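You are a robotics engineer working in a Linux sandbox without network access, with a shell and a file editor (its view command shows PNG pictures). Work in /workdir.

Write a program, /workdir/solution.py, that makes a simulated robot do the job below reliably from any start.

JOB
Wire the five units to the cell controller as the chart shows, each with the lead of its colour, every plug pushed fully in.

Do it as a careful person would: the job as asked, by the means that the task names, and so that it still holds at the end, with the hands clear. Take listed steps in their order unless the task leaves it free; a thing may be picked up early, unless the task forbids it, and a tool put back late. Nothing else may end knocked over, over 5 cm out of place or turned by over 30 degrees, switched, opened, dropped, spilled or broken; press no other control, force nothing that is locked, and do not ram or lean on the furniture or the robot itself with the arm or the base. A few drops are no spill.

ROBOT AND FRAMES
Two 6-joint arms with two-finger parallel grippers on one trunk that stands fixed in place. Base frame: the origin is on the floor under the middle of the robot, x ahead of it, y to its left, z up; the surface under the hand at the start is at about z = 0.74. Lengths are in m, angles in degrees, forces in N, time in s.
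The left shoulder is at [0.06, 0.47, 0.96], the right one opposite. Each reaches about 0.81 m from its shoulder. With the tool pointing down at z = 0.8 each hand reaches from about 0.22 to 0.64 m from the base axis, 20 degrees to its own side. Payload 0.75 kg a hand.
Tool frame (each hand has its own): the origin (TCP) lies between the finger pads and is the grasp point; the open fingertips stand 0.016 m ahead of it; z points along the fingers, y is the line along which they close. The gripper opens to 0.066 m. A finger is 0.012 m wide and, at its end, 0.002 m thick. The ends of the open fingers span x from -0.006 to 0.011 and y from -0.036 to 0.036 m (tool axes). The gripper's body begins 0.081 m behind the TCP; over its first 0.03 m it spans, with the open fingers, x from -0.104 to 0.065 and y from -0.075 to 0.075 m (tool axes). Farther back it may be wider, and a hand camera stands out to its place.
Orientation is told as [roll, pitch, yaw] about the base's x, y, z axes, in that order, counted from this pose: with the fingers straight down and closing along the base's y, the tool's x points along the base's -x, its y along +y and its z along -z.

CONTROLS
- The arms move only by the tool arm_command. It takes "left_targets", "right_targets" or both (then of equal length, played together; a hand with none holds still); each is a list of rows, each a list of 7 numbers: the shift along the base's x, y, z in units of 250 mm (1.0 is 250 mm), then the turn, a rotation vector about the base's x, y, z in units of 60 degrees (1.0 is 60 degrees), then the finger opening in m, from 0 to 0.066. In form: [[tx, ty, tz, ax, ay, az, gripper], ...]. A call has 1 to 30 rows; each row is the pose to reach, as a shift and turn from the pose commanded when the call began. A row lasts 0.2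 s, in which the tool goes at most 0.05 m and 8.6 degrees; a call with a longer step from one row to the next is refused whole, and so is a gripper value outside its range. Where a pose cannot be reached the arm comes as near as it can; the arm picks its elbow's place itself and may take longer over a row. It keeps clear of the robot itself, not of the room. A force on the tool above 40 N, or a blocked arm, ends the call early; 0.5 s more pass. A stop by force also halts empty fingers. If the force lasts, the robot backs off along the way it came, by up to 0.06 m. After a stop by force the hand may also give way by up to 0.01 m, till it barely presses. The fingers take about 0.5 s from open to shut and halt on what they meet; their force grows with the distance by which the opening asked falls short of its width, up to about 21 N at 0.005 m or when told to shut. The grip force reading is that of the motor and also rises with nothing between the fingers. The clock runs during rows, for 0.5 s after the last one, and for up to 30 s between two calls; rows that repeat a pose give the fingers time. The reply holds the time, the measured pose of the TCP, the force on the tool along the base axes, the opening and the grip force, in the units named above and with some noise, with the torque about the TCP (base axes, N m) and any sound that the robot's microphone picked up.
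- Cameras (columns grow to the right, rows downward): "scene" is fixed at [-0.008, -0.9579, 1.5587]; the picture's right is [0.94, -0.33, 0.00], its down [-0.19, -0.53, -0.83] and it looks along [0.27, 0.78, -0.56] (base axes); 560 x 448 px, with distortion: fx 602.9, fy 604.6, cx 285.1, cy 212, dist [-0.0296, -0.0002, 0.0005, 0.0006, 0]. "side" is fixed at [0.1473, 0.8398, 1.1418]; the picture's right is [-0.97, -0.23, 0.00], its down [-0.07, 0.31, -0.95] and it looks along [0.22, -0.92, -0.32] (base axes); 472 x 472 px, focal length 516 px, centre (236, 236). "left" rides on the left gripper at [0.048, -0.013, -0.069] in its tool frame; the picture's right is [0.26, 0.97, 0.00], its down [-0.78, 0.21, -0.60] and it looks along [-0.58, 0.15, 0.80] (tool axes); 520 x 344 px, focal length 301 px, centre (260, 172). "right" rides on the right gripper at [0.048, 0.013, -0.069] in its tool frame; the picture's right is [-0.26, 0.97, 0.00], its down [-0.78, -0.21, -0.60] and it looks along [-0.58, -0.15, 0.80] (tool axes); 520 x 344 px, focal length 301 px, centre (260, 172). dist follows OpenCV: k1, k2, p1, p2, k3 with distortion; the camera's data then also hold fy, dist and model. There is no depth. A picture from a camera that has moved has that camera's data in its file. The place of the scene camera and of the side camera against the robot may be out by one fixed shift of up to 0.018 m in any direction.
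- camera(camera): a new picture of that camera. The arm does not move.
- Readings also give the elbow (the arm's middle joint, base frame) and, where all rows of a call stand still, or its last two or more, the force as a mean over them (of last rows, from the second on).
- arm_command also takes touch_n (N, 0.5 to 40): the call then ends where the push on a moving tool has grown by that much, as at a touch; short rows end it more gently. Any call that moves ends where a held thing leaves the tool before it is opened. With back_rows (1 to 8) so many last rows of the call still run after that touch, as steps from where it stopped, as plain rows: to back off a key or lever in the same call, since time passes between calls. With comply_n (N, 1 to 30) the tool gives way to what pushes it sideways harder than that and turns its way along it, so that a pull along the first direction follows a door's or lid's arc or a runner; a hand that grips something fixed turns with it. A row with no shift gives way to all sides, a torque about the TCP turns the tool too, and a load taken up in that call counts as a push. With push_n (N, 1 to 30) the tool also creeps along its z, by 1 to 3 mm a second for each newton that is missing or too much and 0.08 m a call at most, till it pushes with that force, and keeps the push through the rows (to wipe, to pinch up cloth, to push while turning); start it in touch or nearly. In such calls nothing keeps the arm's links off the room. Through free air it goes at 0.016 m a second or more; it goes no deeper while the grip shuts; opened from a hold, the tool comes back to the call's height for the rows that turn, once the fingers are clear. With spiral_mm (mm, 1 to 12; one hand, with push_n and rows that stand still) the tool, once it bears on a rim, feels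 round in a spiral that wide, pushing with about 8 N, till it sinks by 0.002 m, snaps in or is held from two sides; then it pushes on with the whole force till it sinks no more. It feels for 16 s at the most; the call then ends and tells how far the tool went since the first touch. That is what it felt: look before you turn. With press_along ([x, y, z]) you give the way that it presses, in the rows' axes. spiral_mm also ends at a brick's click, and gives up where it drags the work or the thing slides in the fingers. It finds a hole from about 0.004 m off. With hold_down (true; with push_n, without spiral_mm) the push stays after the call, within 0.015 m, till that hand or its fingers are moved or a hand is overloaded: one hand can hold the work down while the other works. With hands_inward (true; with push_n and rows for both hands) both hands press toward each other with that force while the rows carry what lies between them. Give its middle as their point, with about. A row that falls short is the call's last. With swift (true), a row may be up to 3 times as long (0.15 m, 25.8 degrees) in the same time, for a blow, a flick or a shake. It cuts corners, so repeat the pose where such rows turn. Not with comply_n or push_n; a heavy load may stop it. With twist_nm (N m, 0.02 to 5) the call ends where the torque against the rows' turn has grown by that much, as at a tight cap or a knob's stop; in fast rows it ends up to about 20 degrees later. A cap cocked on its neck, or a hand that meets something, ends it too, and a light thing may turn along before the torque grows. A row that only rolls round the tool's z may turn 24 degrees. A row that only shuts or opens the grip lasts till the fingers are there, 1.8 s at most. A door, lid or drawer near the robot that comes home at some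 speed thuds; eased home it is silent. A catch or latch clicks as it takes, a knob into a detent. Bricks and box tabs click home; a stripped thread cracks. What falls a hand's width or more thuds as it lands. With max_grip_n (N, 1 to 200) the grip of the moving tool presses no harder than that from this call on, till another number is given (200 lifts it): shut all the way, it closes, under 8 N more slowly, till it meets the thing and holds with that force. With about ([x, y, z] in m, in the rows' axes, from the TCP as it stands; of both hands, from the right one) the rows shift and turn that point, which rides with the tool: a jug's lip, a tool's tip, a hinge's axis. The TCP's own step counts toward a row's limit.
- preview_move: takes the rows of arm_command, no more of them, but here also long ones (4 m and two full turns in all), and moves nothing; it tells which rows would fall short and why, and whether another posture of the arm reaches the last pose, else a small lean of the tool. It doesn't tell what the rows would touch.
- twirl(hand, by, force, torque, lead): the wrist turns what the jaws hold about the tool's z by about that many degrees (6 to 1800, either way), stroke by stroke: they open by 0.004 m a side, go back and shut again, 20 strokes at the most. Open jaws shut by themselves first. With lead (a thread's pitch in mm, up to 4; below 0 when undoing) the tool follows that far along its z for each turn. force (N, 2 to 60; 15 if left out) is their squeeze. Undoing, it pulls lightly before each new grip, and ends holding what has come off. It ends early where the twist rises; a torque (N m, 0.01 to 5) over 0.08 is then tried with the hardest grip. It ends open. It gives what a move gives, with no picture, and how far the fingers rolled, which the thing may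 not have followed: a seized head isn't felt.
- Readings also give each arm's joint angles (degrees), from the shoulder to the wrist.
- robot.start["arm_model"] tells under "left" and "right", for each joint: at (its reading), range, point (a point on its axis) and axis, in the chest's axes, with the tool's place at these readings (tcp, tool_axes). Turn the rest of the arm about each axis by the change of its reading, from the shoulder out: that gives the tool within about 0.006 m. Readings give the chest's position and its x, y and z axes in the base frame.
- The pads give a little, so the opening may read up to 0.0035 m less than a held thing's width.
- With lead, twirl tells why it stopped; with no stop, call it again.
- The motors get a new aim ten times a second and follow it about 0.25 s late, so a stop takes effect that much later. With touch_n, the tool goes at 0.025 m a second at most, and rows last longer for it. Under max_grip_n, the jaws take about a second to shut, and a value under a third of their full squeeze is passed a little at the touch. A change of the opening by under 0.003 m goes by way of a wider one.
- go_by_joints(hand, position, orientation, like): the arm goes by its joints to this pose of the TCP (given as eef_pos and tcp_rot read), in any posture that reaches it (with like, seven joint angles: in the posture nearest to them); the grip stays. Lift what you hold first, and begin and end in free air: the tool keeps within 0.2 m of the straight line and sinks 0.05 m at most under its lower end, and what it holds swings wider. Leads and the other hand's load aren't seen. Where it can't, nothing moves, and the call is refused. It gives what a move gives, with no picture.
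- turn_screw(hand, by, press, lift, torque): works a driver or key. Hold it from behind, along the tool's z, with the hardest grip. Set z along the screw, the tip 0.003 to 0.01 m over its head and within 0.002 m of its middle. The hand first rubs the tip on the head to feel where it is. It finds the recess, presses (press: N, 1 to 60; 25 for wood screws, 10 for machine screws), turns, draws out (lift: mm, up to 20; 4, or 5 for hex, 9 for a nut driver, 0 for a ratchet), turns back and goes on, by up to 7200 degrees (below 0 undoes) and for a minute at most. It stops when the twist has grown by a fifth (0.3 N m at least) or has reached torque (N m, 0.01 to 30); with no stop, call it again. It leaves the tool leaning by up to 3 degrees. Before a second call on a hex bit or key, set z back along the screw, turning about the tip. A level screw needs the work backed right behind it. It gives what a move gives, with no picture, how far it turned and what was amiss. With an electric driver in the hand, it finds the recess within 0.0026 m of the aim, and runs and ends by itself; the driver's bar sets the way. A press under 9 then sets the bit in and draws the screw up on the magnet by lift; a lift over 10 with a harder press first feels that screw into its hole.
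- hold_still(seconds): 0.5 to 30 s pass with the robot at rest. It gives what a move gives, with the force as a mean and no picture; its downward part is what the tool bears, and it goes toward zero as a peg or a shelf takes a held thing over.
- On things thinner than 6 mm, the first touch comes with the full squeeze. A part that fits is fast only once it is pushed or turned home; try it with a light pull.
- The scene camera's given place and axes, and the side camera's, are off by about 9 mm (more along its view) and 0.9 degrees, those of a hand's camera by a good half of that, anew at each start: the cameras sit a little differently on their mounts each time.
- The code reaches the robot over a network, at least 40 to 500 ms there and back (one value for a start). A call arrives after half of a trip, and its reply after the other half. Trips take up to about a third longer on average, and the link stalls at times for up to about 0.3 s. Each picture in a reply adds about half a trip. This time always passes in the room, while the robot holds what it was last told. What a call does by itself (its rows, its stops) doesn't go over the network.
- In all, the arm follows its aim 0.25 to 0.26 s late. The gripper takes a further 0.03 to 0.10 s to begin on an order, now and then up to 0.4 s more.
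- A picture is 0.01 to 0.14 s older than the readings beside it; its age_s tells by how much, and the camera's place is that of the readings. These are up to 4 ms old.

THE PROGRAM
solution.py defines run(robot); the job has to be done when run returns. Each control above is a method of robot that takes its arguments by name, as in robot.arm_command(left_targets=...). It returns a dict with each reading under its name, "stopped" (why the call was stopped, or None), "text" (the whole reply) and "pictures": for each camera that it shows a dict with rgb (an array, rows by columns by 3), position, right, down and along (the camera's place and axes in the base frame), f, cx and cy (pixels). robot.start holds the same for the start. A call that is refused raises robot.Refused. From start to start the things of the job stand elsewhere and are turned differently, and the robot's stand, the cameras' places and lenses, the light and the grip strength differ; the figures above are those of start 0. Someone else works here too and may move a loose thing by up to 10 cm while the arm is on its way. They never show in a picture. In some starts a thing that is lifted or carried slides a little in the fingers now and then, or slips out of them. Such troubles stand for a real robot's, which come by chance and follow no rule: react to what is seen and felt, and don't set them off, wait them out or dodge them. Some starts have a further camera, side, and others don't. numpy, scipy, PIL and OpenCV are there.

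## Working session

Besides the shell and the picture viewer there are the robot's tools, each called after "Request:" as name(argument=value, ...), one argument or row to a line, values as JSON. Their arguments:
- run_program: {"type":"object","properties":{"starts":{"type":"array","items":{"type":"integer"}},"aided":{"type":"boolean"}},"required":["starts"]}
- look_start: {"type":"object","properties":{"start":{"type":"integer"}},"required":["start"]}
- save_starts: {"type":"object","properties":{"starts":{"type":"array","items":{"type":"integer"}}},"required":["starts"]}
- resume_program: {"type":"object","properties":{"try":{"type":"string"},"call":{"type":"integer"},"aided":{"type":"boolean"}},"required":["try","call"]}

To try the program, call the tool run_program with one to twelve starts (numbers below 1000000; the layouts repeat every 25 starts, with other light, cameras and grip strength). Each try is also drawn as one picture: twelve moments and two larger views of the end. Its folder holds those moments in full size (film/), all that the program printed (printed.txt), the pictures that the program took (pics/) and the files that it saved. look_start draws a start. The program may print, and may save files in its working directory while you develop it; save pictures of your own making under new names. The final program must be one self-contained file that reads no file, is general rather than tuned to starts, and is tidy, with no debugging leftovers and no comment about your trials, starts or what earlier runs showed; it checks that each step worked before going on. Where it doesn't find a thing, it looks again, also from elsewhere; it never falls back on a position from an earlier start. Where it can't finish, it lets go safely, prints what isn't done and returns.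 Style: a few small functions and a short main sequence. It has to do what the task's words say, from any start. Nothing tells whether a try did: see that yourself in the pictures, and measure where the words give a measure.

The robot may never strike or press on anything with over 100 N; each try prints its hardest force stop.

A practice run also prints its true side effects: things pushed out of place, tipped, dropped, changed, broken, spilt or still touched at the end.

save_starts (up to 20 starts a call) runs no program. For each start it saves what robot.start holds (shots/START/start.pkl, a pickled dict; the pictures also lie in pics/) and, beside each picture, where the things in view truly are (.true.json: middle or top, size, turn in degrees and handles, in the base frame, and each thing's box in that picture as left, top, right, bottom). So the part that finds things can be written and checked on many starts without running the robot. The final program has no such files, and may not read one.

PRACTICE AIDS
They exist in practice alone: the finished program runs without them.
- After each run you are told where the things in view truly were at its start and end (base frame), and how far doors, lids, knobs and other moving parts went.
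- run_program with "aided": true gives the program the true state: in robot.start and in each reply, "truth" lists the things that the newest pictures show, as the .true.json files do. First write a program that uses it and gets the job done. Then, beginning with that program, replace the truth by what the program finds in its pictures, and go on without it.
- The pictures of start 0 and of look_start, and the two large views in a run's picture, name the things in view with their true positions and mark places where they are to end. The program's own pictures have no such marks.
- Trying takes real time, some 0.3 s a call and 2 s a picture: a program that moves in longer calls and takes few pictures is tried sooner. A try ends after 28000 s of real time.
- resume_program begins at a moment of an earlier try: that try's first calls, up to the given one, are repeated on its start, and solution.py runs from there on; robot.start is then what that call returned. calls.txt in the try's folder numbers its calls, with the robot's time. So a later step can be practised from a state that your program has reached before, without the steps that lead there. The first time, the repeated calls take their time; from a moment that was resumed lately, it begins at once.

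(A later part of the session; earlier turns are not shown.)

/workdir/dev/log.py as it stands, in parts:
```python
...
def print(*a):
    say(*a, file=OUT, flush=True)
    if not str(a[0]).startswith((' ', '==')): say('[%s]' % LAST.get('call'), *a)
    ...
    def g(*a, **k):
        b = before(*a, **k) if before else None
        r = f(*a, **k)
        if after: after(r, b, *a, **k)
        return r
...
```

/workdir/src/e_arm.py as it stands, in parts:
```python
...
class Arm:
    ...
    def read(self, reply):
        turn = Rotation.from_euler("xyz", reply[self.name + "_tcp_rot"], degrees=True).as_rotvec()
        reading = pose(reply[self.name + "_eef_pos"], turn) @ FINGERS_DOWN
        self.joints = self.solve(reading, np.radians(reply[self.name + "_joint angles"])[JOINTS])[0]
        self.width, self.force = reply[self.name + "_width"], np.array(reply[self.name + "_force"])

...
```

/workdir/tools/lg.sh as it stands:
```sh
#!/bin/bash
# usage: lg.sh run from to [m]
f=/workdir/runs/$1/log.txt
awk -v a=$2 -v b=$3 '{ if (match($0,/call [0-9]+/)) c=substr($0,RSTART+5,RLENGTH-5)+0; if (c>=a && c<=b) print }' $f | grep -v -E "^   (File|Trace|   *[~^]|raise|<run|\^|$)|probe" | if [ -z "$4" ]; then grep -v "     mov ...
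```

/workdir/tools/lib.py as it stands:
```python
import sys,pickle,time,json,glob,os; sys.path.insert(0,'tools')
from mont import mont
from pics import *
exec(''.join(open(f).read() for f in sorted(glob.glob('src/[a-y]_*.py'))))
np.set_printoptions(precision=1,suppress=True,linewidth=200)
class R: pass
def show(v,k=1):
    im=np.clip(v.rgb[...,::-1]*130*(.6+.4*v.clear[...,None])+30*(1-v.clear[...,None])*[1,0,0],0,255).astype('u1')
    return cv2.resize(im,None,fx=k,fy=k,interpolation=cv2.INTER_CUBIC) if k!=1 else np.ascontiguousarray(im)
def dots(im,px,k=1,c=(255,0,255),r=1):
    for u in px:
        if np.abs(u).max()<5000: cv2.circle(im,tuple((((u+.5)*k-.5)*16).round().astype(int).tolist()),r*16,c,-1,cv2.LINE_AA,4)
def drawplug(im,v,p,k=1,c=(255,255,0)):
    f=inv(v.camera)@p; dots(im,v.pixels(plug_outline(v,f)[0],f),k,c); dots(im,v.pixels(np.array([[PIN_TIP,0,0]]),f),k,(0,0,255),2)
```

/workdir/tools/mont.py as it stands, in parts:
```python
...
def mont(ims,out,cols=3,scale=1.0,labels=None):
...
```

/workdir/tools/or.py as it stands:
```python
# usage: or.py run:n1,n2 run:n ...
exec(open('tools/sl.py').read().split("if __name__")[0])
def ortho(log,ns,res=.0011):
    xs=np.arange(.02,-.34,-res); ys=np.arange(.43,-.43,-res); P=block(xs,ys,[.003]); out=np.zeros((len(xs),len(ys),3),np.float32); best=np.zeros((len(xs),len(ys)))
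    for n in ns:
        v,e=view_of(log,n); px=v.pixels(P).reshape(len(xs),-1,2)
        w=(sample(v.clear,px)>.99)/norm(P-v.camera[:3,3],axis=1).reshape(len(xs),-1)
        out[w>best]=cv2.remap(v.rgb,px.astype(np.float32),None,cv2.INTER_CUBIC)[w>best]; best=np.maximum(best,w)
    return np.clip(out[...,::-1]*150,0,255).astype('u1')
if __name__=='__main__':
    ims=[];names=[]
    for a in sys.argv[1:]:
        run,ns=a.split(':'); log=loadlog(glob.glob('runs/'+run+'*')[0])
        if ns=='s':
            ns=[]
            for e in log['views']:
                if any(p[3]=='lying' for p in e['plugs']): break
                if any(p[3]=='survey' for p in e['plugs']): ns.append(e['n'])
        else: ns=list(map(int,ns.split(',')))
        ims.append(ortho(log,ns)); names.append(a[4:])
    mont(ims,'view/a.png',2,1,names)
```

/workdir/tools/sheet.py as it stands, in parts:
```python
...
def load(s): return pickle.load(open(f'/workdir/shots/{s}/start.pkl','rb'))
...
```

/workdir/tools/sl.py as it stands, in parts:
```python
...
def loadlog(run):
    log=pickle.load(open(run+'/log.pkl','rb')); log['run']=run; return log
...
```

View /workdir/view/a.png

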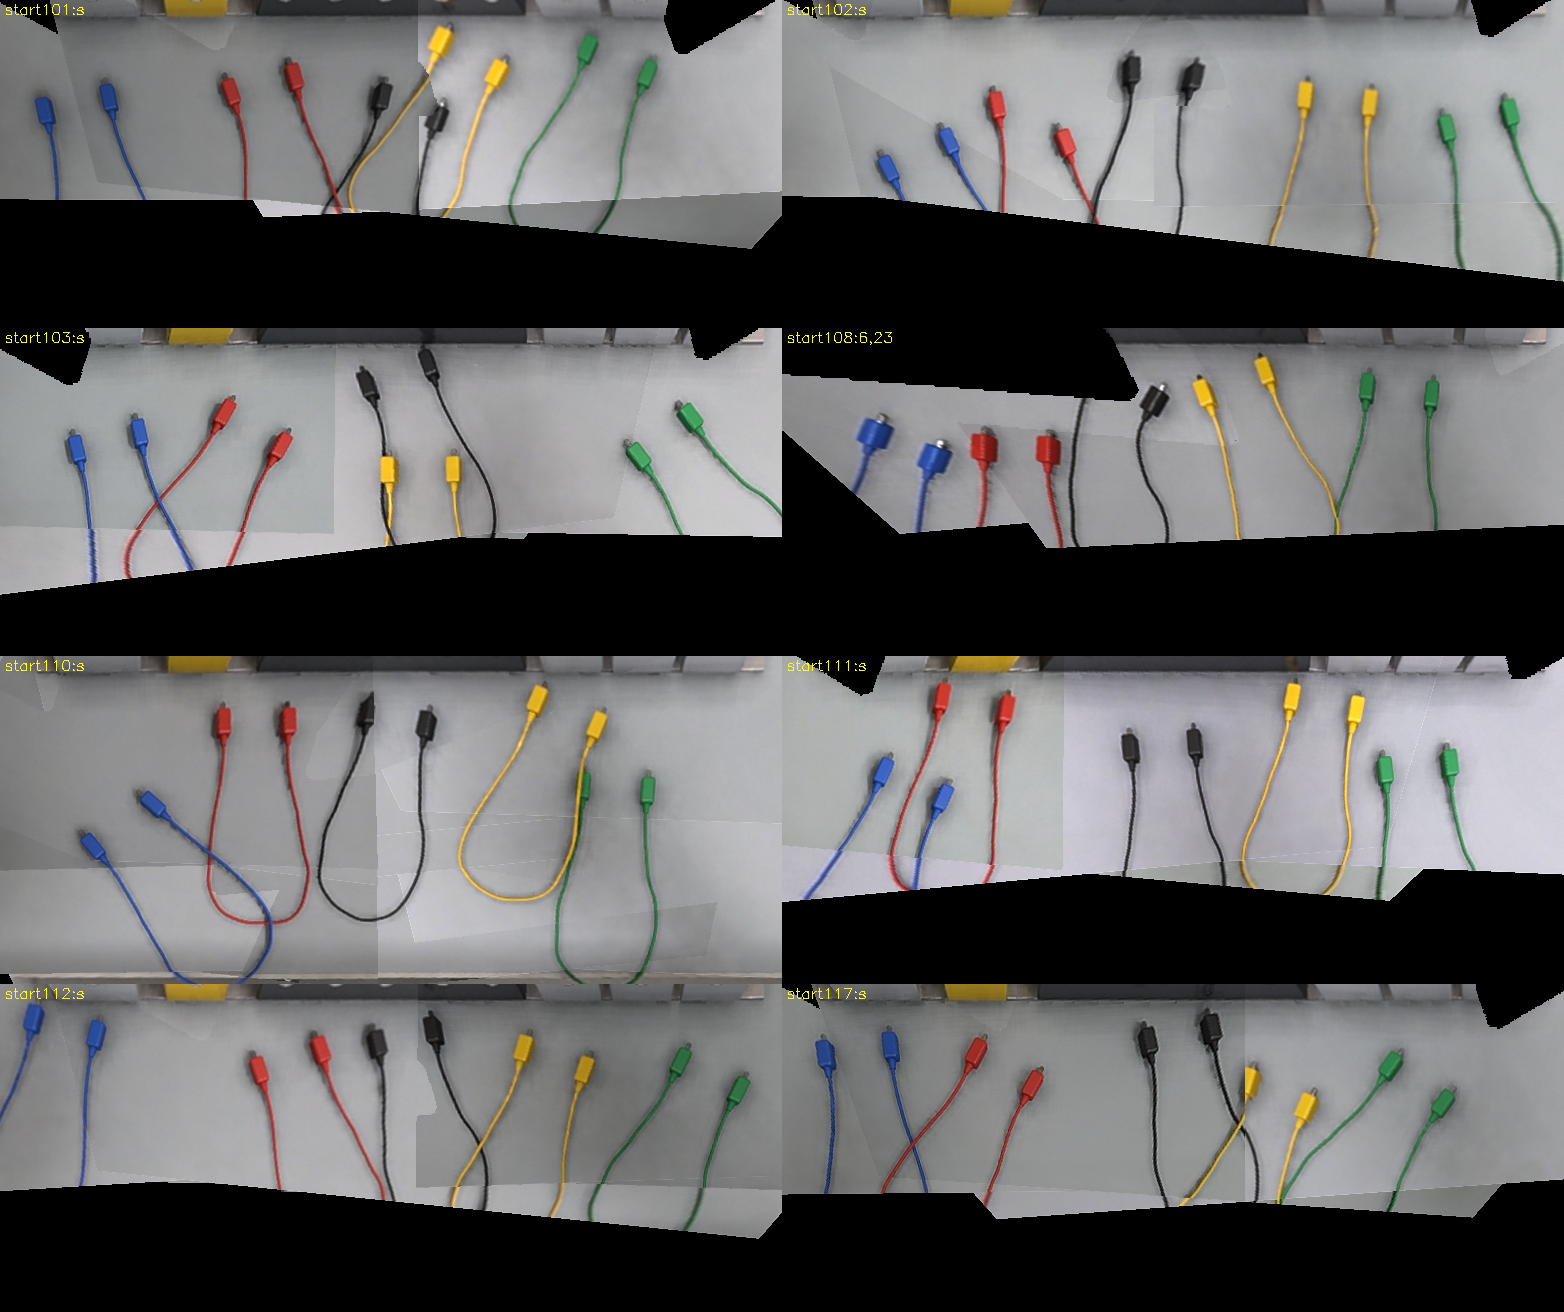

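```bash
cd /workdir; for r in 110 117; do echo $r; grep -E "^== (order|pick|set_down|plug_in)|^Try|^SOUND|^STOP" runs/016_start$r/log.txt | head -60 | cut -c1-120; done; cat > tools/hi.py <<'E'
# usage: hi.py run [from to]: the high views as plans, one per job
exec(open('tools/or.py').read().split("if __name__=='__main__':\n    ims")[0].replace("'__main__'","'x'"))
log=loadlog('runs/'+sys.argv[1]); a,b=(list(map(int,sys.argv[2:4]))+[0,9999])[:2] if len(sys.argv)>2 else (0,9999)
groups=[[]]
for e in log['views']:
    if e['camera'][2,3]>.3 and a<=e['call']<=b and e['camera'][2,2]<-.85: groups[-1].append(e['n'])
    elif groups[-1]: groups.append([])
groups=[g for g in groups if g][:18]
mont([ortho(log,g,.0016) for g in groups],'view/a.png',3,1,['%d c%d'%(g[0],log['views'][g[0]]['call']) for g in groups])
E
python tools/hi.py 016_start110
```

```text
110
== order ('yellow', 'green', 'black', 'blue', 'red')
== pick t=137 call 49 left ('red', [-56.0, 116.0, 2.0]) 24 0
== plug_in t=157 call 60 left 24 V 24 0
== pick t=241 call 107 right ('black', [-58.0, -41.0, -11.0]) 24 0
== set_down t=263 call 118 right black [-90.  -68.8   7.5   0.    0.    0. ]
== pick t=340 call 154 left ('black', [-44.0, 28.0, -11.0]) 36 0
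== plug_in t=361 call 166 left OUT 1 36 -30
== pick t=423 call 202 right ('yellow', [-32.0, -161.0, -20.0]) 24 0
== set_down t=442 call 213 right yellow [-190.    71.     7.5    0.     0.     0. ]
== pick t=457 call 222 right ('green', [-125.0, -211.0, -4.0]) 17 0
== plug_in t=476 call 233 right OUT 3 17 0
== pick t=502 call 255 right ('yellow', [-62.0, -224.0, -37.0]) 30 0
== plug_in t=520 call 266 right IN 2 30 20
== pick t=546 call 288 left ('yellow', [-184.0, 77.0, 30.0]) 24 0
== plug_in t=566 call 299 left STOP 24 0
== pick t=592 call 321 right ('green', [-128.0, -278.0, -52.0]) 24 0
== plug_in t=610 call 332 right LAMP 24 0
== pick t=694 call 384 left ('blue', [-144.0, 263.0, 53.0]) 24 0
== set_down t=714 call 396 left blue [-210.   -13.     7.5    0.     0.     0. ]
== pick t=778 call 431 left ('red', [-56.0, 187.0, 4.0]) 24 0
== plug_in t=798 call 443 left SUPPLY 24 0
== pick t=841 call 478 right ('black', [-90.0, -69.0, 177.0]) 17 0
== plug_in t=864 call 490 right HORN 17 0
== set_down t=946 call 551 right black [ -90.  -322.     7.5    0.     0.     0. ]
Trying again: the black plug did not go into HORN
== pick t=960 call 560 right ('black', [-85.0, -315.0, 174.0]) 17 1
== plug_in t=984 call 573 right HORN 17 0
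== pick t=1041 call 615 left ('blue', [-189.0, 324.0, 67.0]) 24 0
== plug_in t=1060 call 626 left IN 1 24 -10
== pick t=1097 call 656 right ('blue', [-93.0, -112.0, -50.0]) 24 0
== plug_in t=1116 call 668 right DOOR 24 0
117
== order ('yellow', 'green', 'black', 'blue', 'red')
== pick t=43 call 15 left ('red', [-93.0, 156.0, -29.0]) 17 0
== plug_in t=64 call 27 left 24 V 17 0
== pick t=89 call 49 left ('black', [-32.0, -39.0, 12.0]) 36 0
== set_down t=112 call 60 left black [-190.   -80.5    7.5    0.     0.   -25. ]
== pick t=127 call 69 left ('black', [-46.0, 30.0, 12.0]) 24 0
== plug_in t=150 call 81 left OUT 1 24 -10
== pick t=194 call 114 left ('yellow', [-96.0, -89.0, -5.0]) 30 0
== set_down t=210 call 125 left yellow [-190.    85.     7.5    0.     0.     0. ]
== pick t=225 call 135 left ('yellow', [-118.0, -148.0, -24.0]) 36 0
== plug_in t=246 call 146 left IN 2 36 0
== pick t=270 call 168 left ('red', [-58.0, 216.0, -27.0]) 17 0
== set_down t=290 call 179 left red [-90.  174.5   7.5   0.    0.    0. ]
== pick t=304 call 188 left ('yellow', [-179.0, 81.0, 19.0]) 24 0
== plug_in t=324 call 200 left STOP 24 0
== pick t=352 call 223 right ('green', [-114.0, -297.0, -34.0]) 24 0
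== plug_in t=370 call 234 right LAMP 24 0
== pick t=394 call 256 right ('green', [-73.0, -240.0, -34.0]) 24 0
== plug_in t=413 call 267 right OUT 3 24 10
== pick t=444 call 292 left ('black', [-124.0, 124.0, 74.0]) 24 0
== set_down t=464 call 303 left black [-190.   -99.1    7.5    0.     0.     0. ]
== pick t=482 call 313 right ('black', [-188.0, -98.0, -180.0]) 17 0
== plug_in t=503 call 324 right HORN 17 0
== set_down t=783 call 375 right black [-110.  -350.     7.5    0.     0.     0. ]
Trying again: the black plug did not go into HORN
== pick t=817 call 384 right ('black', [-341.0, -227.0, -91.0]) 24 1
Trying again: the black plug is not where it was
Trying again: the black plug is out of reach
Trying again: the black plug is out of reach
== pick t=940 call 426 left ('blue', [-52.0, 310.0, 7.0]) 17 0
== set_down t=956 call 437 left blue [-210.   -27.     7.5    0.     0.     0. ]
== pick t=973 call 448 left ('red', [-94.0, 152.0, -2.0]) 17 0
== plug_in t=988 call 459 left SUPPLY 17 0
== pick t=1013 call 482 left ('blue', [-67.0, 367.0, 57.0]) 24 0
== plug_in t=1030 call 493 left IN 1 24 0
== pick t=1059 call 518 left ('blue', [-170.0, -18.0, -123.0]) 24 0
== set_down t=1077 call 529 left blue [-190.   -95.2    7.5    0.     0.     0. ]
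== pick t=1096 call 539 right ('blue', [-202.0, -91.0, -54.0]) 17 0
== plug_in t=1116 call 550 right DOOR 17 0
Trying again: the black plug is out of reach
Trying again: the black plug is out of reach
Trying again: the black plug is out of reach
Trying again: the black plug is out of reach
Trying again: the black plug is out of reach
Trying again: the black plug is out of reach
Trying again: the black plug is out of reach
Trying again: the black plug is out of reach
Trying again: the black plug is out of reach
Trying again: the black plug is out of reach
Trying again: the black plug is out of reach
Trying again: the black plug is out of reach
Trying again: the black plug is out of reach
Trying again: the black plug is out of reach
Trying again: the black plug is out of reach
Trying again: the black plug is out of reach
Trying again: the black plug is out of reach
Trying again: the black plug is out of reach
Trying again: the black plug is out of reach
Trying again: the black plug is out of reach
Trying again: the black plug is out of reach
```

View /workdir/view/a.png

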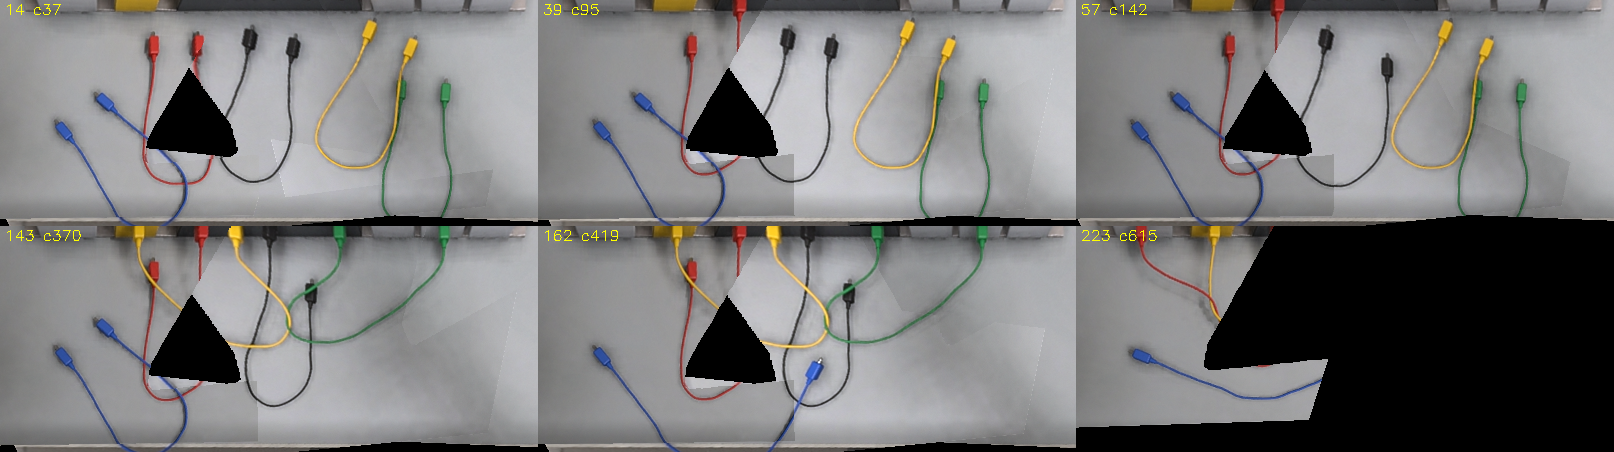

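```bash
cd /workdir; tools/lg.sh 016_start117 280 330 | cut -c1-190; python - <<'E'
import pickle
log=pickle.load(open('/workdir/runs/016_start117/log.pkl','rb'))
print([(e['n'],e['call']) for e in log['views'] if e['camera'][2,3]>.3 and e['call']<430])
E
```

```text
== next_job t=434 call 287
 look 95 l call 290 seen 1 corr [ 0.5  0.8  0.6  0.1 -0.2  0.2] w 65.7
   survey red (-82 169 -42) 0.57
   survey blue (-60 379 8) 0.79
   survey black (-123 123 73) 0.64
== job HORN None loose red(-82 169 -42) blu(-60 379 8) blu(-51 309 7) bla(-123 123 73)
== put_aside t=440 call 290 ('black', [-124.0, 124.0, 74.0]) HORN -6
 look 96 l call 292 seen 2 corr [ 0.2 -0.4  1.  -0.1 -0.2  0.1] w 65.7
== pick t=444 call 292 left ('black', [-124.0, 124.0, 74.0]) 24 0
 look 97 l call 294 seen 0 corr [0. 0. 0. 0. 0. 0.] w 31.9
   lying black [-131.4  111.    15.2   46.7   23.7   58.5] tip [-119.8  132.    16.7] 0.63 d [-14.4   3.9   7.7  49.2  -8.6 -10.3] [0.414, 0.193, 0.752] -168.0 76
 look 98 l call 298 seen 1 corr [-0.3 -0.2 -1.  -0.1  0.2  0. ] w 31.8
   lying black [-129.7  117.     9.4    8.5    6.2   61.9] tip [-118.5  138.2    9.1] 0.60 d [ 6.   1.5  1.9 10.   1.   1. ] [0.416, 0.192, 0.753] -166.0 79
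 look 99 l call 303 seen 0 corr [0. 0. 0. 0. 0. 0.] w 13.9
   held black [-138.6   99.    45.8    4.2   -7.5   62. ] tip [-127.5  120.    49.2] 0.70 d [-4.7 -0.   4.2 -0.2 -8.1 -0.4] [0.408, 0.178, 0.788] -96.0 82
== set_down t=464 call 303 left black [-190.   -99.1    7.5    0.     0.     0. ]
 look 100 l call 305 seen 1 corr [ 0.3 -0.9  2.1 -0.2 -0.1 -0. ] w 13.9
   held black [-189.2  -99.2   39.6   -0.4   -0.6    1. ] tip [-165.2  -98.8   39.9] 0.69 d [-0.8 -0.2  0.8  0.5 -0.4  1.1] [0.356, -0.02, 0.781] -93.0 90
== next_job t=476 call 310
 look 101 r call 313 seen 2 corr [-0.2 -0.5  0.2 -0.  -0.2 -0.1] w 65.6
   survey black (-187 -98 -179) 0.80
== job HORN None loose red(-82 169 -42) blu(-60 379 8) blu(-51 309 7) bla(-187 -98 -179)
== pick t=482 call 313 right ('black', [-188.0, -98.0, -180.0]) 17 0
 look 102 r call 315 seen 0 corr [0. 0. 0. 0. 0. 0.] w 32.0
   lying black [-188.4  -96.3    8.    -0.2   -1.3 -179.1] tip [-212.4  -96.7    8.1] 0.82 d [ 0.8 -2.   0.5  0.8 -0.1  0.6] [0.357, -0.018, 0.748] -170.0 90
 look 103 r call 319 seen 0 corr [0. 0. 0. 0. 0. 0.] w 31.9
   lying black [-187.4  -96.7    9.5    2.5   -5.5 -179.4] tip [-211.4  -96.9    8.8] 0.75 d [-1.   0.4  2.   3.5  1.6 -0.4] [0.357, -0.018, 0.748] -170.0 90
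 look 104 r call 324 seen 0 corr [0. 0. 0. 0. 0. 0.] w 14.0
   held black [-171.2  -95.6   40.9    0.6    0.8 -179.8] tip [-195.2  -95.7   40.7] 0.66 d [-0.3  0.1  1.9 -0.6  0.8 -0.4] [0.373, -0.017, 0.779] -68.0 90
== plug_in t=503 call 324 right HORN 17 0
 look 105 r call 327 seen 0 corr [0. 0. 0. 0. 0. 0.] w 14.0
   held black [ -67.7 -345.1   59.3   46.5    3.4 -134.9] tip [ -82.2 -358.5   45.7] 0.79 d [-0.1  0.  -0.1 -0.9  0.9 -0.2] [0.478, -0.266, 0.799] -158.0 57
== enter t=513 call 327 right HORN 0 (0, 0)
 look 106 r call 329 seen 1 corr [ 0.5 -1.6 -0.5  0.  -0.1  0.1] w 13.9
   held black [ -32.5 -347.1   49.8   48.9    5.  -138.3] tip [ -47.6 -359.    35.5] 0.80 d [-0.1  0.   0.1 -0.3  0.7 -0.2] [0.513, -0.267, 0.79] -159.0 56
[(2, 8), (3, 11), (4, 13), (5, 15), (17, 49), (22, 69), (36, 112), (37, 114), (42, 135), (54, 168), (59, 188), (71, 223), (83, 256), (95, 290), (96, 292), (101, 313), (119, 384), (121, 389), (122, 392), (123, 396), (124, 399), (125, 403), (126, 407), (127, 411), (128, 414), (129, 418), (130, 420), (131, 422), (132, 424), (133, 426)]
```

```bash
cd /workdir; python tools/sl.py 016_start117 22 36 42 54 59 71 83 95 97 98 99 101 102 104 105
```

```text
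(no output)
```

View /workdir/view/a.png

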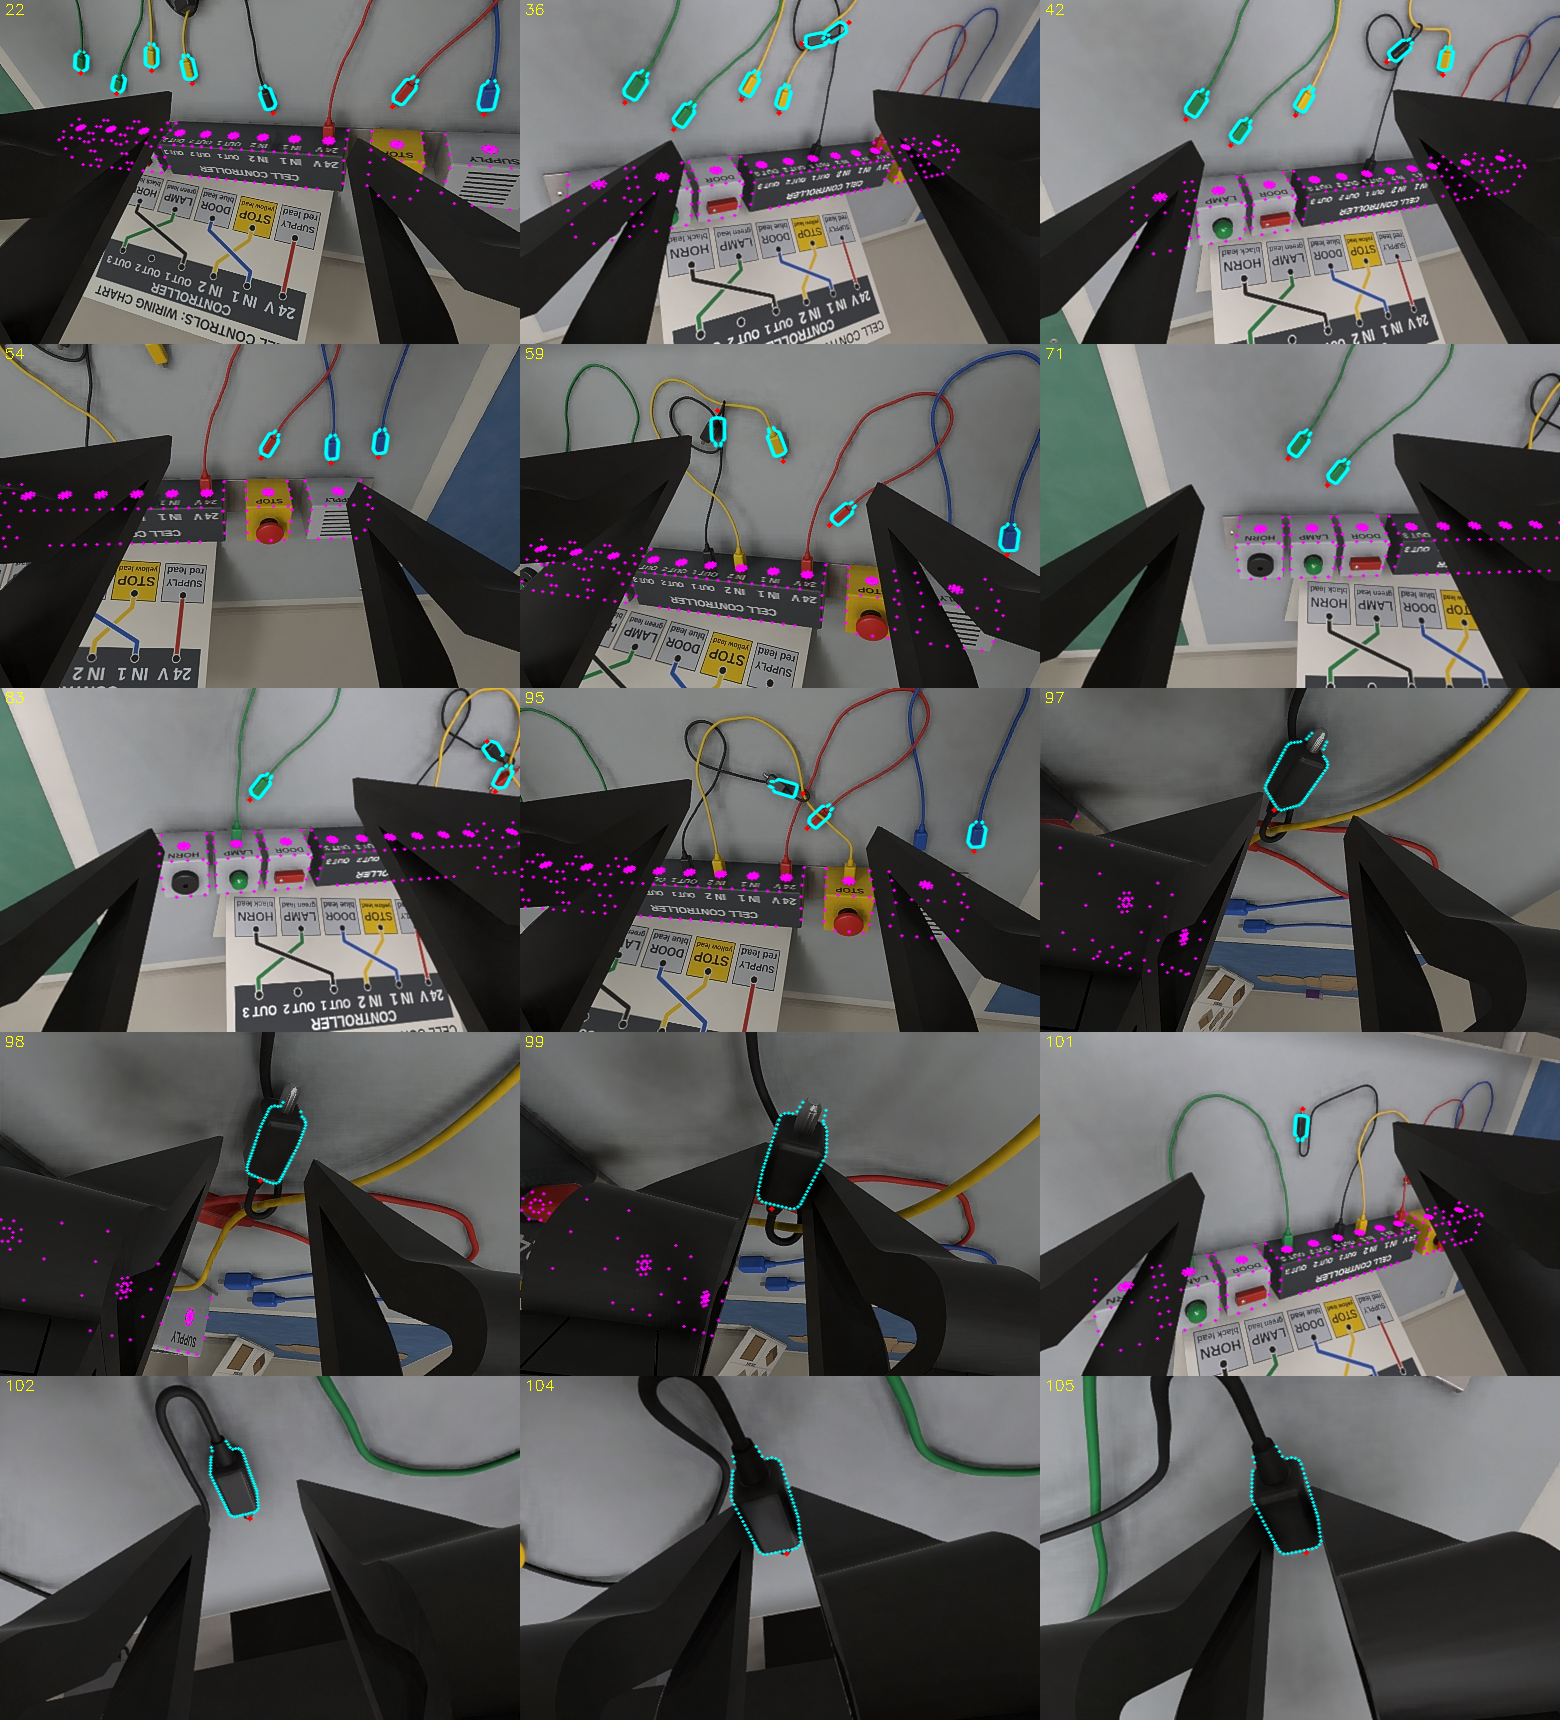

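```bash
cd /workdir; python -c "import mujoco" 2>&1 | tail -1; tools/lg.sh 016_start112 396 420 m | cut -c1-170; echo; tools/lg.sh 016_start111 398 425 m | cut -c1-170; echo; grep -B4 -A3 "^STOP" runs/016_start10[123]/log.txt | cut -c18-170 | grep -v "look\|held"
```

```text
== next_job t=704 call 396
     move l   [ 0.6 -5.3  4.4 -1.2  0.7 -0.5] q [ 87. -15. 101.  36.] F [ 0.6 -0.3 -4.9]
 look 131 l call 398 seen 0 corr [-0.1 -0.1  0.8  0.1 -0.  -0. ] w 65.7
   survey blue (-19 386 40) 0.70
== job IN 1 None loose blu(-19 386 40) blu(-150 29 24)
== put_aside t=708 call 398 ('blue', [-19.0, 386.0, 41.0]) IN 1 13
     move l   [ 0.2  0.5  4.2 -0.3 -0.3  0.8] q [90.  9. 99. 23.] F [-2.   1.2 -2.6]
 look 132 l call 400 seen 1 corr [ 0.2  0.  -0.4  0.   0.1 -0. ] w 65.7
== pick t=714 call 400 left ('blue', [-19.0, 386.0, 41.0]) 0 0
     move l   [-8.5  0.9 -1.8 -0.1  0.4 -0.1] q [108.  -0.  45.  50.] F [-6.7 -0.2  4. ]
 look 133 l call 402 seen 0 corr [0. 0. 0. 0. 0. 0.] w 31.7
   lying blue [-19.  387.4   7.5  -0.3   0.1  41.3] tip [ -0.9 403.3   7.4] 0.87 d [ 1.1  0.6 -0.  -0.3  0.2  0.6] [0.475, 0.416, 0.747] -49.0 90
     grip 0.001 w 0.0
     move l   [ 2.4  0.8 -1.2  0.1 -0.1 -0.2] q [105.  -1.  41.  49.] F [-10.1   1.2   5.1]
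     grip 0.032 w 28.7
 look 134 l call 406 seen 0 corr [0. 0. 0. 0. 0. 0.] w 28.7
   lying blue [-18.3 387.6   7.3  -1.2  -0.1  41. ] tip [ -0.2 403.3   7.1] 0.87 d [ 0.6 -0.3 -0.2 -1.1  0.3 -0.3] [0.475, 0.416, 0.747] -49.0 90
     move l   [-2.1  1.2  1.6 -0.   0.4 -1. ] q [105.  -0.  40.  48.] F [-5.1  1.2 10.1]
     move l   [-1.3 -0.   4.6  0.1  0.1 -1.1] q [105.  -1.  40.  48.] F [-20.1   4.8  19.4]
     move l   [-1.  -0.2  4.3  0.1 -0.  -1.1] q [105.  -1.  40.  48.] F [-30.    4.4  24.7]
STOP stopped in row 1 (left hand): the force on the tool passed its limit at 40 N (the readings are from after the stop); the commanded pose is now the measured one
     grip 0.0 w 17.9
     move l  0 [ 0.9 -0.8  0.1  0.1  0.1  0.5] q [104.  -1.  40.  50.] F [-34.2   7.1  15.7]
STOP stopped in row 1 (left hand): the force on the tool passed its limit at 52 N (the readings are from after the stop); the commanded pose is now the measured one
     grip 0.032 w 17.1
     move l   [ -0.6  -0.5 -15.    0.3   1.6   1.7] q [104.  -1.  45.  52.] F [ -2.1   0.8 -11.8]
Trying again: the blue plug could not be gripped
   [1, 3] + SOCKETS[socket]) / 2 if stop is None else stop)
     File "solution.py", line 1398, in g
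       r = f(*a, **k)
     File "solution.py", line 1246, in put_aside
       pick(cell, arm, item, pitch, cell.failed.count(socket))
     File "solution.py", line 1398, in g
       r = f(*a, **k)
     File "solution.py", line 1187, in pick
       raise Trouble(f"the {item.colour} plug could not be gripped")
== recover t=740 call 413
== next_job t=740 call 413
     move l   [ 8.2 -3.2  9.8 -1.7 -1.2  1.6] q [91.  6. 89. 23.] F [-6.1  4.9 -6.8]
 look 135 l call 415 seen 0 corr [ 0.7  0.3 -0.7 -0.1 -0.  -0. ] w 65.6
   survey blue (-19 386 46) 0.73 (-147 30 -5) 0.52
== job IN 1 None loose blu(-19 386 46) blu(-147 30 -5)
== put_aside t=744 call 415 ('blue', [-19.0, 387.0, 46.0]) IN 1 13
Trying again: the blue plug is out of reach
     File "solution.py", line 1356, in wire_all
       wire_one(cell)
     File "solution.py", line 1320, in wire_one
       put_aside(cell, item, socket, (item.plug[1, 3] + SOCKETS[socket]) / 2 if stop is None else stop)
     File "solution.py", line 1398, in g
       r = f(*a, **k)
     File "solution.py", line 1239, in put_aside
       raise Trouble(f"the {item.colour} plug is out of reach")
== recover t=744 call 415
== next_job t=744 call 415
     move l   [ 2.  -2.2  0.  -0.2 -0.2 -0.8] q [ 89. -16.  99.  36.] F [-2.8  3.7 -3.8]
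 look 136 l call 417 seen 0 corr [-0.1 -0.3  0.7  0.   0.   0. ] w 65.6
   survey blue (-19 387 46) 0.73
== job IN 1 None loose blu(-19 387 46) blu(-147 30 -5)
== put_aside t=748 call 417 ('blue', [-20.0, 387.0, 47.0]) IN 1 13
Trying again: the blue plug is out of reach
     File "solution.py", line 1356, in wire_all
       wire_one(cell)
     File "solution.py", line 1320, in wire_one
       put_aside(cell, item, socket, (item.plug[1, 3] + SOCKETS[socket]) / 2 if stop is None else stop)
     File "solution.py", line 1398, in g
       r = f(*a, **k)
     File "solution.py", line 1239, in put_aside
       raise Trouble(f"the {item.colour} plug is out of reach")
== recover t=748 call 417
== next_job t=748 call 417
     move l   [ 1.7 -2.6  0.7 -0.2 -0.3 -0.1] q [ 88. -16.  99.  37.] F [ 3.5 -2.4  1. ]
 look 137 l call 419 seen 0 corr [-0.1 -0.   0.3  0.   0.1  0. ] w 65.6
   survey blue (-19 387 46) 0.72
== job IN 1 None loose blu(-19 387 46) blu(-147 30 -5)
== put_aside t=751 call 419 ('blue', [-20.0, 387.0, 46.0]) IN 1 13
Trying again: the blue plug is out of reach
     File "solution.py", line 1356, in wire_all
       wire_one(cell)
     File "solution.py", line 1320, in wire_one
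       put_aside(cell, item, socket, (item.plug[1, 3] + SOCKETS[socket]) / 2 if stop is None else stop)
     File "solution.py", line 1398, in g
       r = f(*a, **k)
     File "solution.py", line 1239, in put_aside
       raise Trouble(f"the {item.colour} plug is out of reach")
== recover t=751 call 419
== next_job t=751 call 419
     move l   [-0.9 -1.2 -0.4  0.5  0.7  0.7] q [98. 28. 84.  8.] F [ 2.7 -2.2  2.3]

 look 132 l call 399 seen 0 corr [ 0.  -0.   0.2 -0.   0.  -0. ] w 13.5
   held blue [-22.2  75.1  42.6 -29.8  -0.1   0.2] tip [ 1.8 75.2 42.6] 0.82 d [-0.   0.  -0.   0.  -0.4 -0.2] [0.526, -0.046, 0.78] -91.0 94
     move l  None [-0.2  0.6 -6.8  0.5  0.2 -0.2] q [56. -1. 29. 56.] F [ 18.7 -19.4  -8.2]
     move l  None [ 0.6  0.6 -1.   0.3 -0.1 -0.1] q [61. -3. 27. 59.] F [ 17.2 -19.   -7.4]
== enter t=691 call 401 left IN 1 -30 (-0.0012, 0)
     move l  None [-0.2 -1.5  5.7 -0.7 -0.4  0.4] q [58. -2. 28. 58.] F [-15.4  16.9   3. ]
 look 133 l call 403 seen 0 corr [-0.  -0.2  0.  -0.   0.  -0.1] w 13.5
   held blue [-42.2  71.9  50.3 -30.9  -0.6   0.3] tip [-18.2  72.1  50.5] 0.83 d [ 0.1  0.  -0.1 -0.2 -0.1 -0. ] [0.506, -0.049, 0.788] -91.0 95
     move l  None [-0.6  0.3  0.8 -0.3 -0.  -0.1] q [55. -1. 29. 56.] F [-15.3  16.6   3.3]
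     move l  None [-0.4  0.6  0.6 -0.2  0.1 -0.1] q [53. -0. 31. 55.] F [-16.7  17.8   3.3]
 look 134 l call 406 seen 0 corr [ 0.1  0.  -0.1  0.  -0.   0. ] w 13.5
   held blue [-30.   74.2  42.9 -30.    0.1  -0. ] tip [-6.  74.2 42.8] 0.81 d [ 0.1  0.  -0.   0.   0.1 -0. ] [0.517, -0.046, 0.781] -91.0 94
     move l  None [-0.5 -0.  -0.  -0.1  0.2 -0.1] q [52.  0. 31. 55.] F [-16.2  15.8   3.8]
STOP stopped in row 5 (left hand): the force on the tool passed its limit at 40 N (the readings are from after the stop); the commanded pose is now the measured one
     move l STOPPED 3 [-1.9  0.7  0.7  0.1  0.9  0.4] q [49.  1. 34. 54.] F [ 7.6 -8.1  3.4]
 look 135 l call 409 seen 0 corr [-0.1  0.1 -0.1  0.   0.  -0. ] w 13.5
   held blue [-20.9  74.5  42.4 -29.8  -0.2   1.1] tip [ 3.1 74.9 42.4] 0.83 d [-0.   0.   0.   0.1 -1.   0.1] [0.526, -0.046, 0.78] -90.0 94
== push_home t=700 call 409 left IN 1 -30
STOP stopped in row 3 (left hand): the force on the tool passed its limit at 40 N (the readings are from after the stop); the commanded pose is now the measured one
     move l STOPPED 6 [-2.2 -0.1  1.1  0.9  0.8  1.1] q [46.  1. 36. 54.] F [ 16.3 -15.1   2. ]
     move l  0 [-0.5  0.   0.6  0.6  0.5  0.1] q [45.  1. 38. 54.] F [-11.6  14.5  -3.5]
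     grip 0.026 w 25.7
     move l   [ 2.4 -5.7  2.5  0.1  0.   0. ] q [54. -0. 36. 56.] F [ 19.5 -20.1  -5.2]
== push_again t=707 call 417 IN 1
     move l   [ 0.4 -0.5  8.6 -0.5 -0.4  0.1] q [62.  0. 28. 56.] F [-14.5  15.7   2.7]
 look 140 l call 419 seen 0 corr [0. 0. 0. 0. 0. 0.] w 25.7
   seated blue [-16.8  73.6  42.4 -33.8  -0.    1.3] tip [ 7.2 74.2 42.2] 0.82 d [-2.8 -1.5 -0.1 -3.8 -0.4  1.3] [0.529, -0.046, 0.782] -87.0 89
     move l   [-2.1  1.8 -2.1 -0.1  0.1  0.1] q [52.  1. 31. 55.] F [-17.7  17.4   3.7]
     move l   [-0.3 -0.1  0.   0.3  0.1 -0.2] q [50.  1. 32. 54.] F [-17.9  18.6   4.3]
     grip 0.0 w 13.7
== push_home t=715 call 422 left IN 1 -30
 SOUND heard snap
     move l  6 [-0.7 -0.4  0.2  0.2  0.3  0. ] q [50.  1. 32. 54.] F [-12.3   6.9  -4. ]
STOP stopped in row 3 (left hand): the force on the tool passed its limit at 40 N (the readings are from after the stop); the commanded pose is now the measured one
     move l STOPPED 9 [-0.8 -0.4 -0.3  0.   0.4 -0.1] q [49.  2. 32. 53.] F [ 11.1 -10.7   3. ]
     move l  0 [-0.2  0.1  0.3  0.2  0.3 -0.1] q [49.  2. 33. 53.] F [-22.7  23.2   0.9]
     grip 0.026 w 25.4
     move l   [ 3.1 -0.4 -5.5  0.8 -0.   0. ] q [59.  1. 30. 54.] F [ 18.  -17.9  -6.7]

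/log.txt-== push_home t=249 call 160 right IN 2 20
/log.txt-     move r  6 [-3.5 -0.4 -0.5 -0.6 -0.1  0.1] q [ 60. -30.  33.  83.] F [-22.5 -23.3   7.9]
/log.txt- SOUND heard snap
/log.txt-     move r  9 [-2.2 -0.8 -0.3 -0.3 -0.2  0.5] q [ 59. -30.  32.  82.] F [-19.8 -15.3   5.2]
/log.txt:STOP stopped in row 3 (right hand): the force on the tool passed its limit at 40 N (the readings are from after the stop); the commanded pose is
/log.txt-     move r STOPPED 12 [-3.3 -0.5 -0.2 -0.5  0.4 -0.1] q [ 58. -29.  33.  82.] F [1.8 2.9 2.9]
/log.txt-   probe pushed [0.481, 0.055, 0.781] -89.0 93
/log.txt-     move r  0 [-0.3  0.2  0.8 -0.6  0.6 -0. ] q [ 57. -27.  35.  80.] F [ -9.  -16.7  -4.5]

/log.txt-== push_home t=249 call 149 right IN 2 20
/log.txt- SOUND heard snap
/log.txt-     move r  6 [-0.5 -0.   0.  -0.2  0.1 -0.3] q [ 61. -22.  30.  68.] F [-22.1 -19.1   5.9]
/log.txt-     move r  9 [-1.2  0.1  0.1 -0.2  0.1 -0.3] q [ 61. -22.  30.  68.] F [-18.5 -10.7   6.4]
/log.txt:STOP stopped in row 3 (right hand): the force on the tool passed its limit at 40 N (the readings are from after the stop); the commanded pose is
/log.txt-     move r STOPPED 12 [-2.6 -0.1  0.1 -0.1  0.4  0. ] q [ 61. -21.  30.  67.] F [-0.8  0.7  2.1]
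/log.txt-   probe pushed [0.531, 0.005, 0.781] -89.0 92
/log.txt-     move r  0 [-0.1  0.2  0.6 -0.4  0.5 -0.2] q [ 60. -20.  31.  66.] F [-15.  -17.3  -2.5]

/log.txt-     move l  3 [-1.3  0.1  0.  -0.   0.3  0.3] q [ 90. -46.  32.  83.] F [-21.   16.1   4.8]
/log.txt-== push_home t=129 call 72 left STOP 0
/log.txt:STOP stopped in row 3 (left hand): the force on the tool passed its limit at 40 N (the readings are from after the stop); the commanded pose is 
/log.txt-     move l STOPPED 6 [-2.4  0.2 -0.1  1.3  1.6 -0.5] q [ 89. -47.  32.  84.] F [ 2.8 -3.5  1.4]
/log.txt-   probe pushed [0.526, 0.146, 0.781] -91.0 92
/log.txt-     move l  0 [-0.1 -0.2  0.5 -0.3  0.9  0.8] q [ 89. -45.  33.  82.] F [-16.2  12.1  -0.9]
```

```bash
cd /workdir; sed -i 's/File|Trace|/ *File|Trace|  +[a-z_]+\\(|  +r = |  +raise|/' tools/lg.sh; tools/lg.sh 016_start103 222 272 | grep -v "^== rec\|^== next" | cut -c1-170
```

```text
 look 77 l call 223 seen 4 corr [-0.4 -1.  -0.4  0.1  0.1  0.2] w 65.7
== pick t=339 call 223 left ('black', [-86.0, 139.0, -122.0]) 0 0
 look 78 l call 225 seen 0 corr [0. 0. 0. 0. 0. 0.] w 31.7
   lying black [-91.1 141.2  15.2  -4.2  44.5 -97.4] tip [-98.2 119.9   6.8] 0.89 d [  0.9  -5.8   7.7 -36.1  15.7  19.4] [0.456, 0.072, 0.755] 173.0 70
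 look 79 l call 229 seen 0 corr [0. 0. 0. 0. 0. 0.] w 32.1
   lying black [ -91.7  136.7    9.    -6.7    8.6 -106.2] tip [-98.5 113.7   9. ] 0.24 d [ 4.5  0.9  1.5 -9.4 -0.3  1.8] [0.447, 0.078, 0.751] 161.0 80
Trying again: the black plug is not where it was
       plug = see_lying(cell, arm, item.colour, plug, 0.006)
 look 80 l call 231 seen 2 corr [-0.5  0.2  0.3  0.  -0.1 -0.1] w 66.3
   survey red (-75 186 -30) 0.72
   survey blue (-115 345 13) 0.81 (-97 277 11) 0.73
   survey black (-117 -76 -64) 0.70 (-90 152 87) 0.52
== job OUT 1 None loose red(-75 186 -30) blu(-115 345 13) blu(-97 277 11) bla(-117 -76 -64) bla(-90 152 87)
== pick t=360 call 231 right ('black', [-90.0, 152.0, 87.0]) 36 1
 look 81 r call 233 seen 1 corr [ 0.9  0.4  0.1 -0.1 -0.1 -0.1] w 31.9
   lying black [-94.4 141.5  13.6  35.7  29.1  69.6] tip [-87.8 164.6  12.9] 0.65 d [-11.1   3.6   6.1  43.1  -3.3 -13.2] [0.451, 0.074, 0.753] 170.0 81
 look 82 r call 237 seen 1 corr [ 0.1 -0.3  0.6 -0.   0.   0. ] w 32.1
   lying black [-98.6 134.3   9.7   4.6   5.2  68.1] tip [-89.8 156.6   9. ] 0.19 d [-8.1  2.   2.2  6.4  1.3 -5.8] [0.441, 0.08, 0.75] 160.0 78
Trying again: the black plug is not where it was
       plug = see_lying(cell, arm, item.colour, plug, 0.006)
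 look 83 l call 240 seen 3 corr [ 0.   0.1 -0.5 -0.1 -0.   0. ] w 66.3
   survey red (-75 186 -31) 0.69
   survey blue (-115 345 13) 0.80 (-97 277 11) 0.72
   survey black (-95 144 -116) 0.76 (-95 161 67) 0.57
== job OUT 1 None loose red(-75 186 -31) blu(-115 345 13) blu(-97 277 11) bla(-95 144 -116) bla(-117 -76 -64)
== put_aside t=380 call 240 ('black', [-96.0, 145.0, -116.0]) OUT 1 3
 look 84 l call 242 seen 3 corr [-0.2 -0.4  0.5  0.1  0.1  0.1] w 66.3
== pick t=385 call 242 left ('black', [-96.0, 145.0, -116.0]) 17 2
 look 85 l call 244 seen 0 corr [0. 0. 0. 0. 0. 0.] w 31.9
   lying black [-100.2  147.6   15.7  -21.    49.1  -98.9] tip [-108.2  125.4   11.5] 0.88 d [ -0.6  -5.2   8.2 -46.    7.   10.3] [0.447, 0.077, 0.753] 169.0 81
 look 86 l call 248 seen 0 corr [0. 0. 0. 0. 0. 0.] w 31.8
   lying black [ -99.4  148.2    7.5   -0.1   -0.1 -105.4] tip [-105.8  125.1    7.5] 0.18 d [-0.8  0.6 -0.   0.  -0.1  4.4] [0.461, 0.074, 0.749] -100.0 84
Trying again: the black plug is not where it was
       plug = see_lying(cell, arm, item.colour, plug, 0.006)
 look 87 l call 250 seen 2 corr [-0.2  0.2  0.1  0.1 -0.1 -0.1] w 66.0
   survey red (-75 186 -31) 0.66
   survey blue (-115 345 14) 0.81 (-98 277 11) 0.72
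   survey black (-89 138 -101) 0.77
== job OUT 1 None loose red(-75 186 -31) blu(-115 345 14) blu(-98 277 11) bla(-89 138 -101) bla(-117 -76 -64)
== put_aside t=405 call 250 ('black', [-89.0, 139.0, -101.0]) OUT 1 3
 look 88 l call 252 seen 1 corr [-0.4 -0.8  0.4  0.   0.1  0.1] w 66.0
== pick t=409 call 252 left ('black', [-89.0, 139.0, -101.0]) 17 3
 look 89 l call 254 seen 0 corr [0. 0. 0. 0. 0. 0.] w 32.0
   lying black [-94.8 141.3  16.1 -27.   45.7 -85.6] tip [-97.2 117.8  11.8] 0.89 d [ -1.7  -6.1   8.6 -47.4   7.4   9.1] [0.454, 0.071, 0.753] -177.0 82
 look 90 l call 258 seen 0 corr [0. 0. 0. 0. 0. 0.] w 31.8
   lying black [-100.8  141.2    7.6   -0.1    0.2  -95. ] tip [-102.9  117.3    7.6] 0.22 d [ 0.7 -6.   0.1 -0.2  0.1  0.9] [0.435, 0.056, 0.749] -169.0 86
Trying again: the black plug is not where it was
       plug = see_lying(cell, arm, item.colour, plug, 0.006)
 look 91 l call 260 seen 2 corr [-0.2  0.5  0.1  0.  -0.  -0.1] w 66.1
   survey red (-75 186 -32) 0.66
   survey blue (-115 345 13) 0.81 (-98 277 11) 0.74
   survey black (-116 124 -119) 0.82
 look 92 r call 262 seen 4 corr [-0.8  0.5 -0.1  0.  -0.1  0. ] w 66.1
   survey blue (-115 345 14) 0.78
   survey black (-116 -75 -64) 0.80
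== job HORN None loose red(-75 186 -32) blu(-115 345 13) blu(-98 277 11) bla(-116 124 -119) bla(-116 -75 -64)
== pick t=431 call 262 right ('black', [-117.0, -75.0, -65.0]) 17 0
 look 93 r call 264 seen 1 corr [ 0.3  0.3  0.8 -0.1 -0.1 -0. ] w 32.1
   lying black [-116.3  -75.7    7.8    0.2   -0.2  -64.4] tip [-105.9  -97.3    7.8] 0.88 d [ 0.7  0.3  0.3  0.3 -0.   0.4] [0.428, -0.145, 0.747] -125.0 90
 look 94 r call 268 seen 0 corr [0. 0. 0. 0. 0. 0.] w 31.9
   lying black [-116.6  -76.     7.8   -0.3   -0.1  -65. ] tip [-106.4  -97.8    7.9] 0.84 d [ 0.2 -0.4  0.3 -0.2 -0.2 -0.6] [0.428, -0.145, 0.747] -125.0 90
```

```bash
cd /workdir; grep -E "^== (pick|set_down|plug_in)" runs/016_start103/log.txt | head -16 | cut -c1-100;  python - <<'E'
import pickle
log=pickle.load(open('/workdir/runs/016_start103/log.pkl','rb'))
print([(e['n'],e['call']) for e in log['views'] if e['camera'][2,3]>.3 and e['call']<230])
E
python tools/sl.py 016_start103 38 51 76 78 79 81 82 86 90
```

```text
== pick t=51 call 17 left ('red', [-113.0, 126.0, -29.0]) 24 0
== plug_in t=70 call 28 left 24 V 24 -10
== pick t=96 call 51 left ('yellow', [-138.0, 1.0, 2.0]) 36 0
== plug_in t=116 call 62 left STOP 36 0
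== pick t=155 call 99 right ('yellow', [-105.0, 14.0, -38.0]) 24 0
== plug_in t=180 call 110 right IN 2 24 10
== pick t=205 call 132 right ('green', [-123.0, -271.0, 35.0]) 17 0
== plug_in t=222 call 143 right OUT 3 17 0
== pick t=248 call 166 right ('green', [-80.0, -326.0, 11.0]) 17 0
== plug_in t=266 call 177 right LAMP 17 0
== pick t=290 call 199 right ('black', [-40.0, -53.0, -136.0]) -10 0
== set_down t=315 call 211 right black [-130.   -85.     7.5    0.     0.     0. ]
== pick t=339 call 223 left ('black', [-86.0, 139.0, -122.0]) 0 0
== pick t=360 call 231 right ('black', [-90.0, 152.0, 87.0]) 36 1
== pick t=385 call 242 left ('black', [-96.0, 145.0, -116.0]) 17 2
== pick t=409 call 252 left ('black', [-89.0, 139.0, -101.0]) 17 3
[(2, 8), (3, 11), (4, 13), (5, 15), (6, 17), (18, 51), (35, 99), (47, 132), (59, 166), (71, 199), (76, 221), (77, 223)]
```

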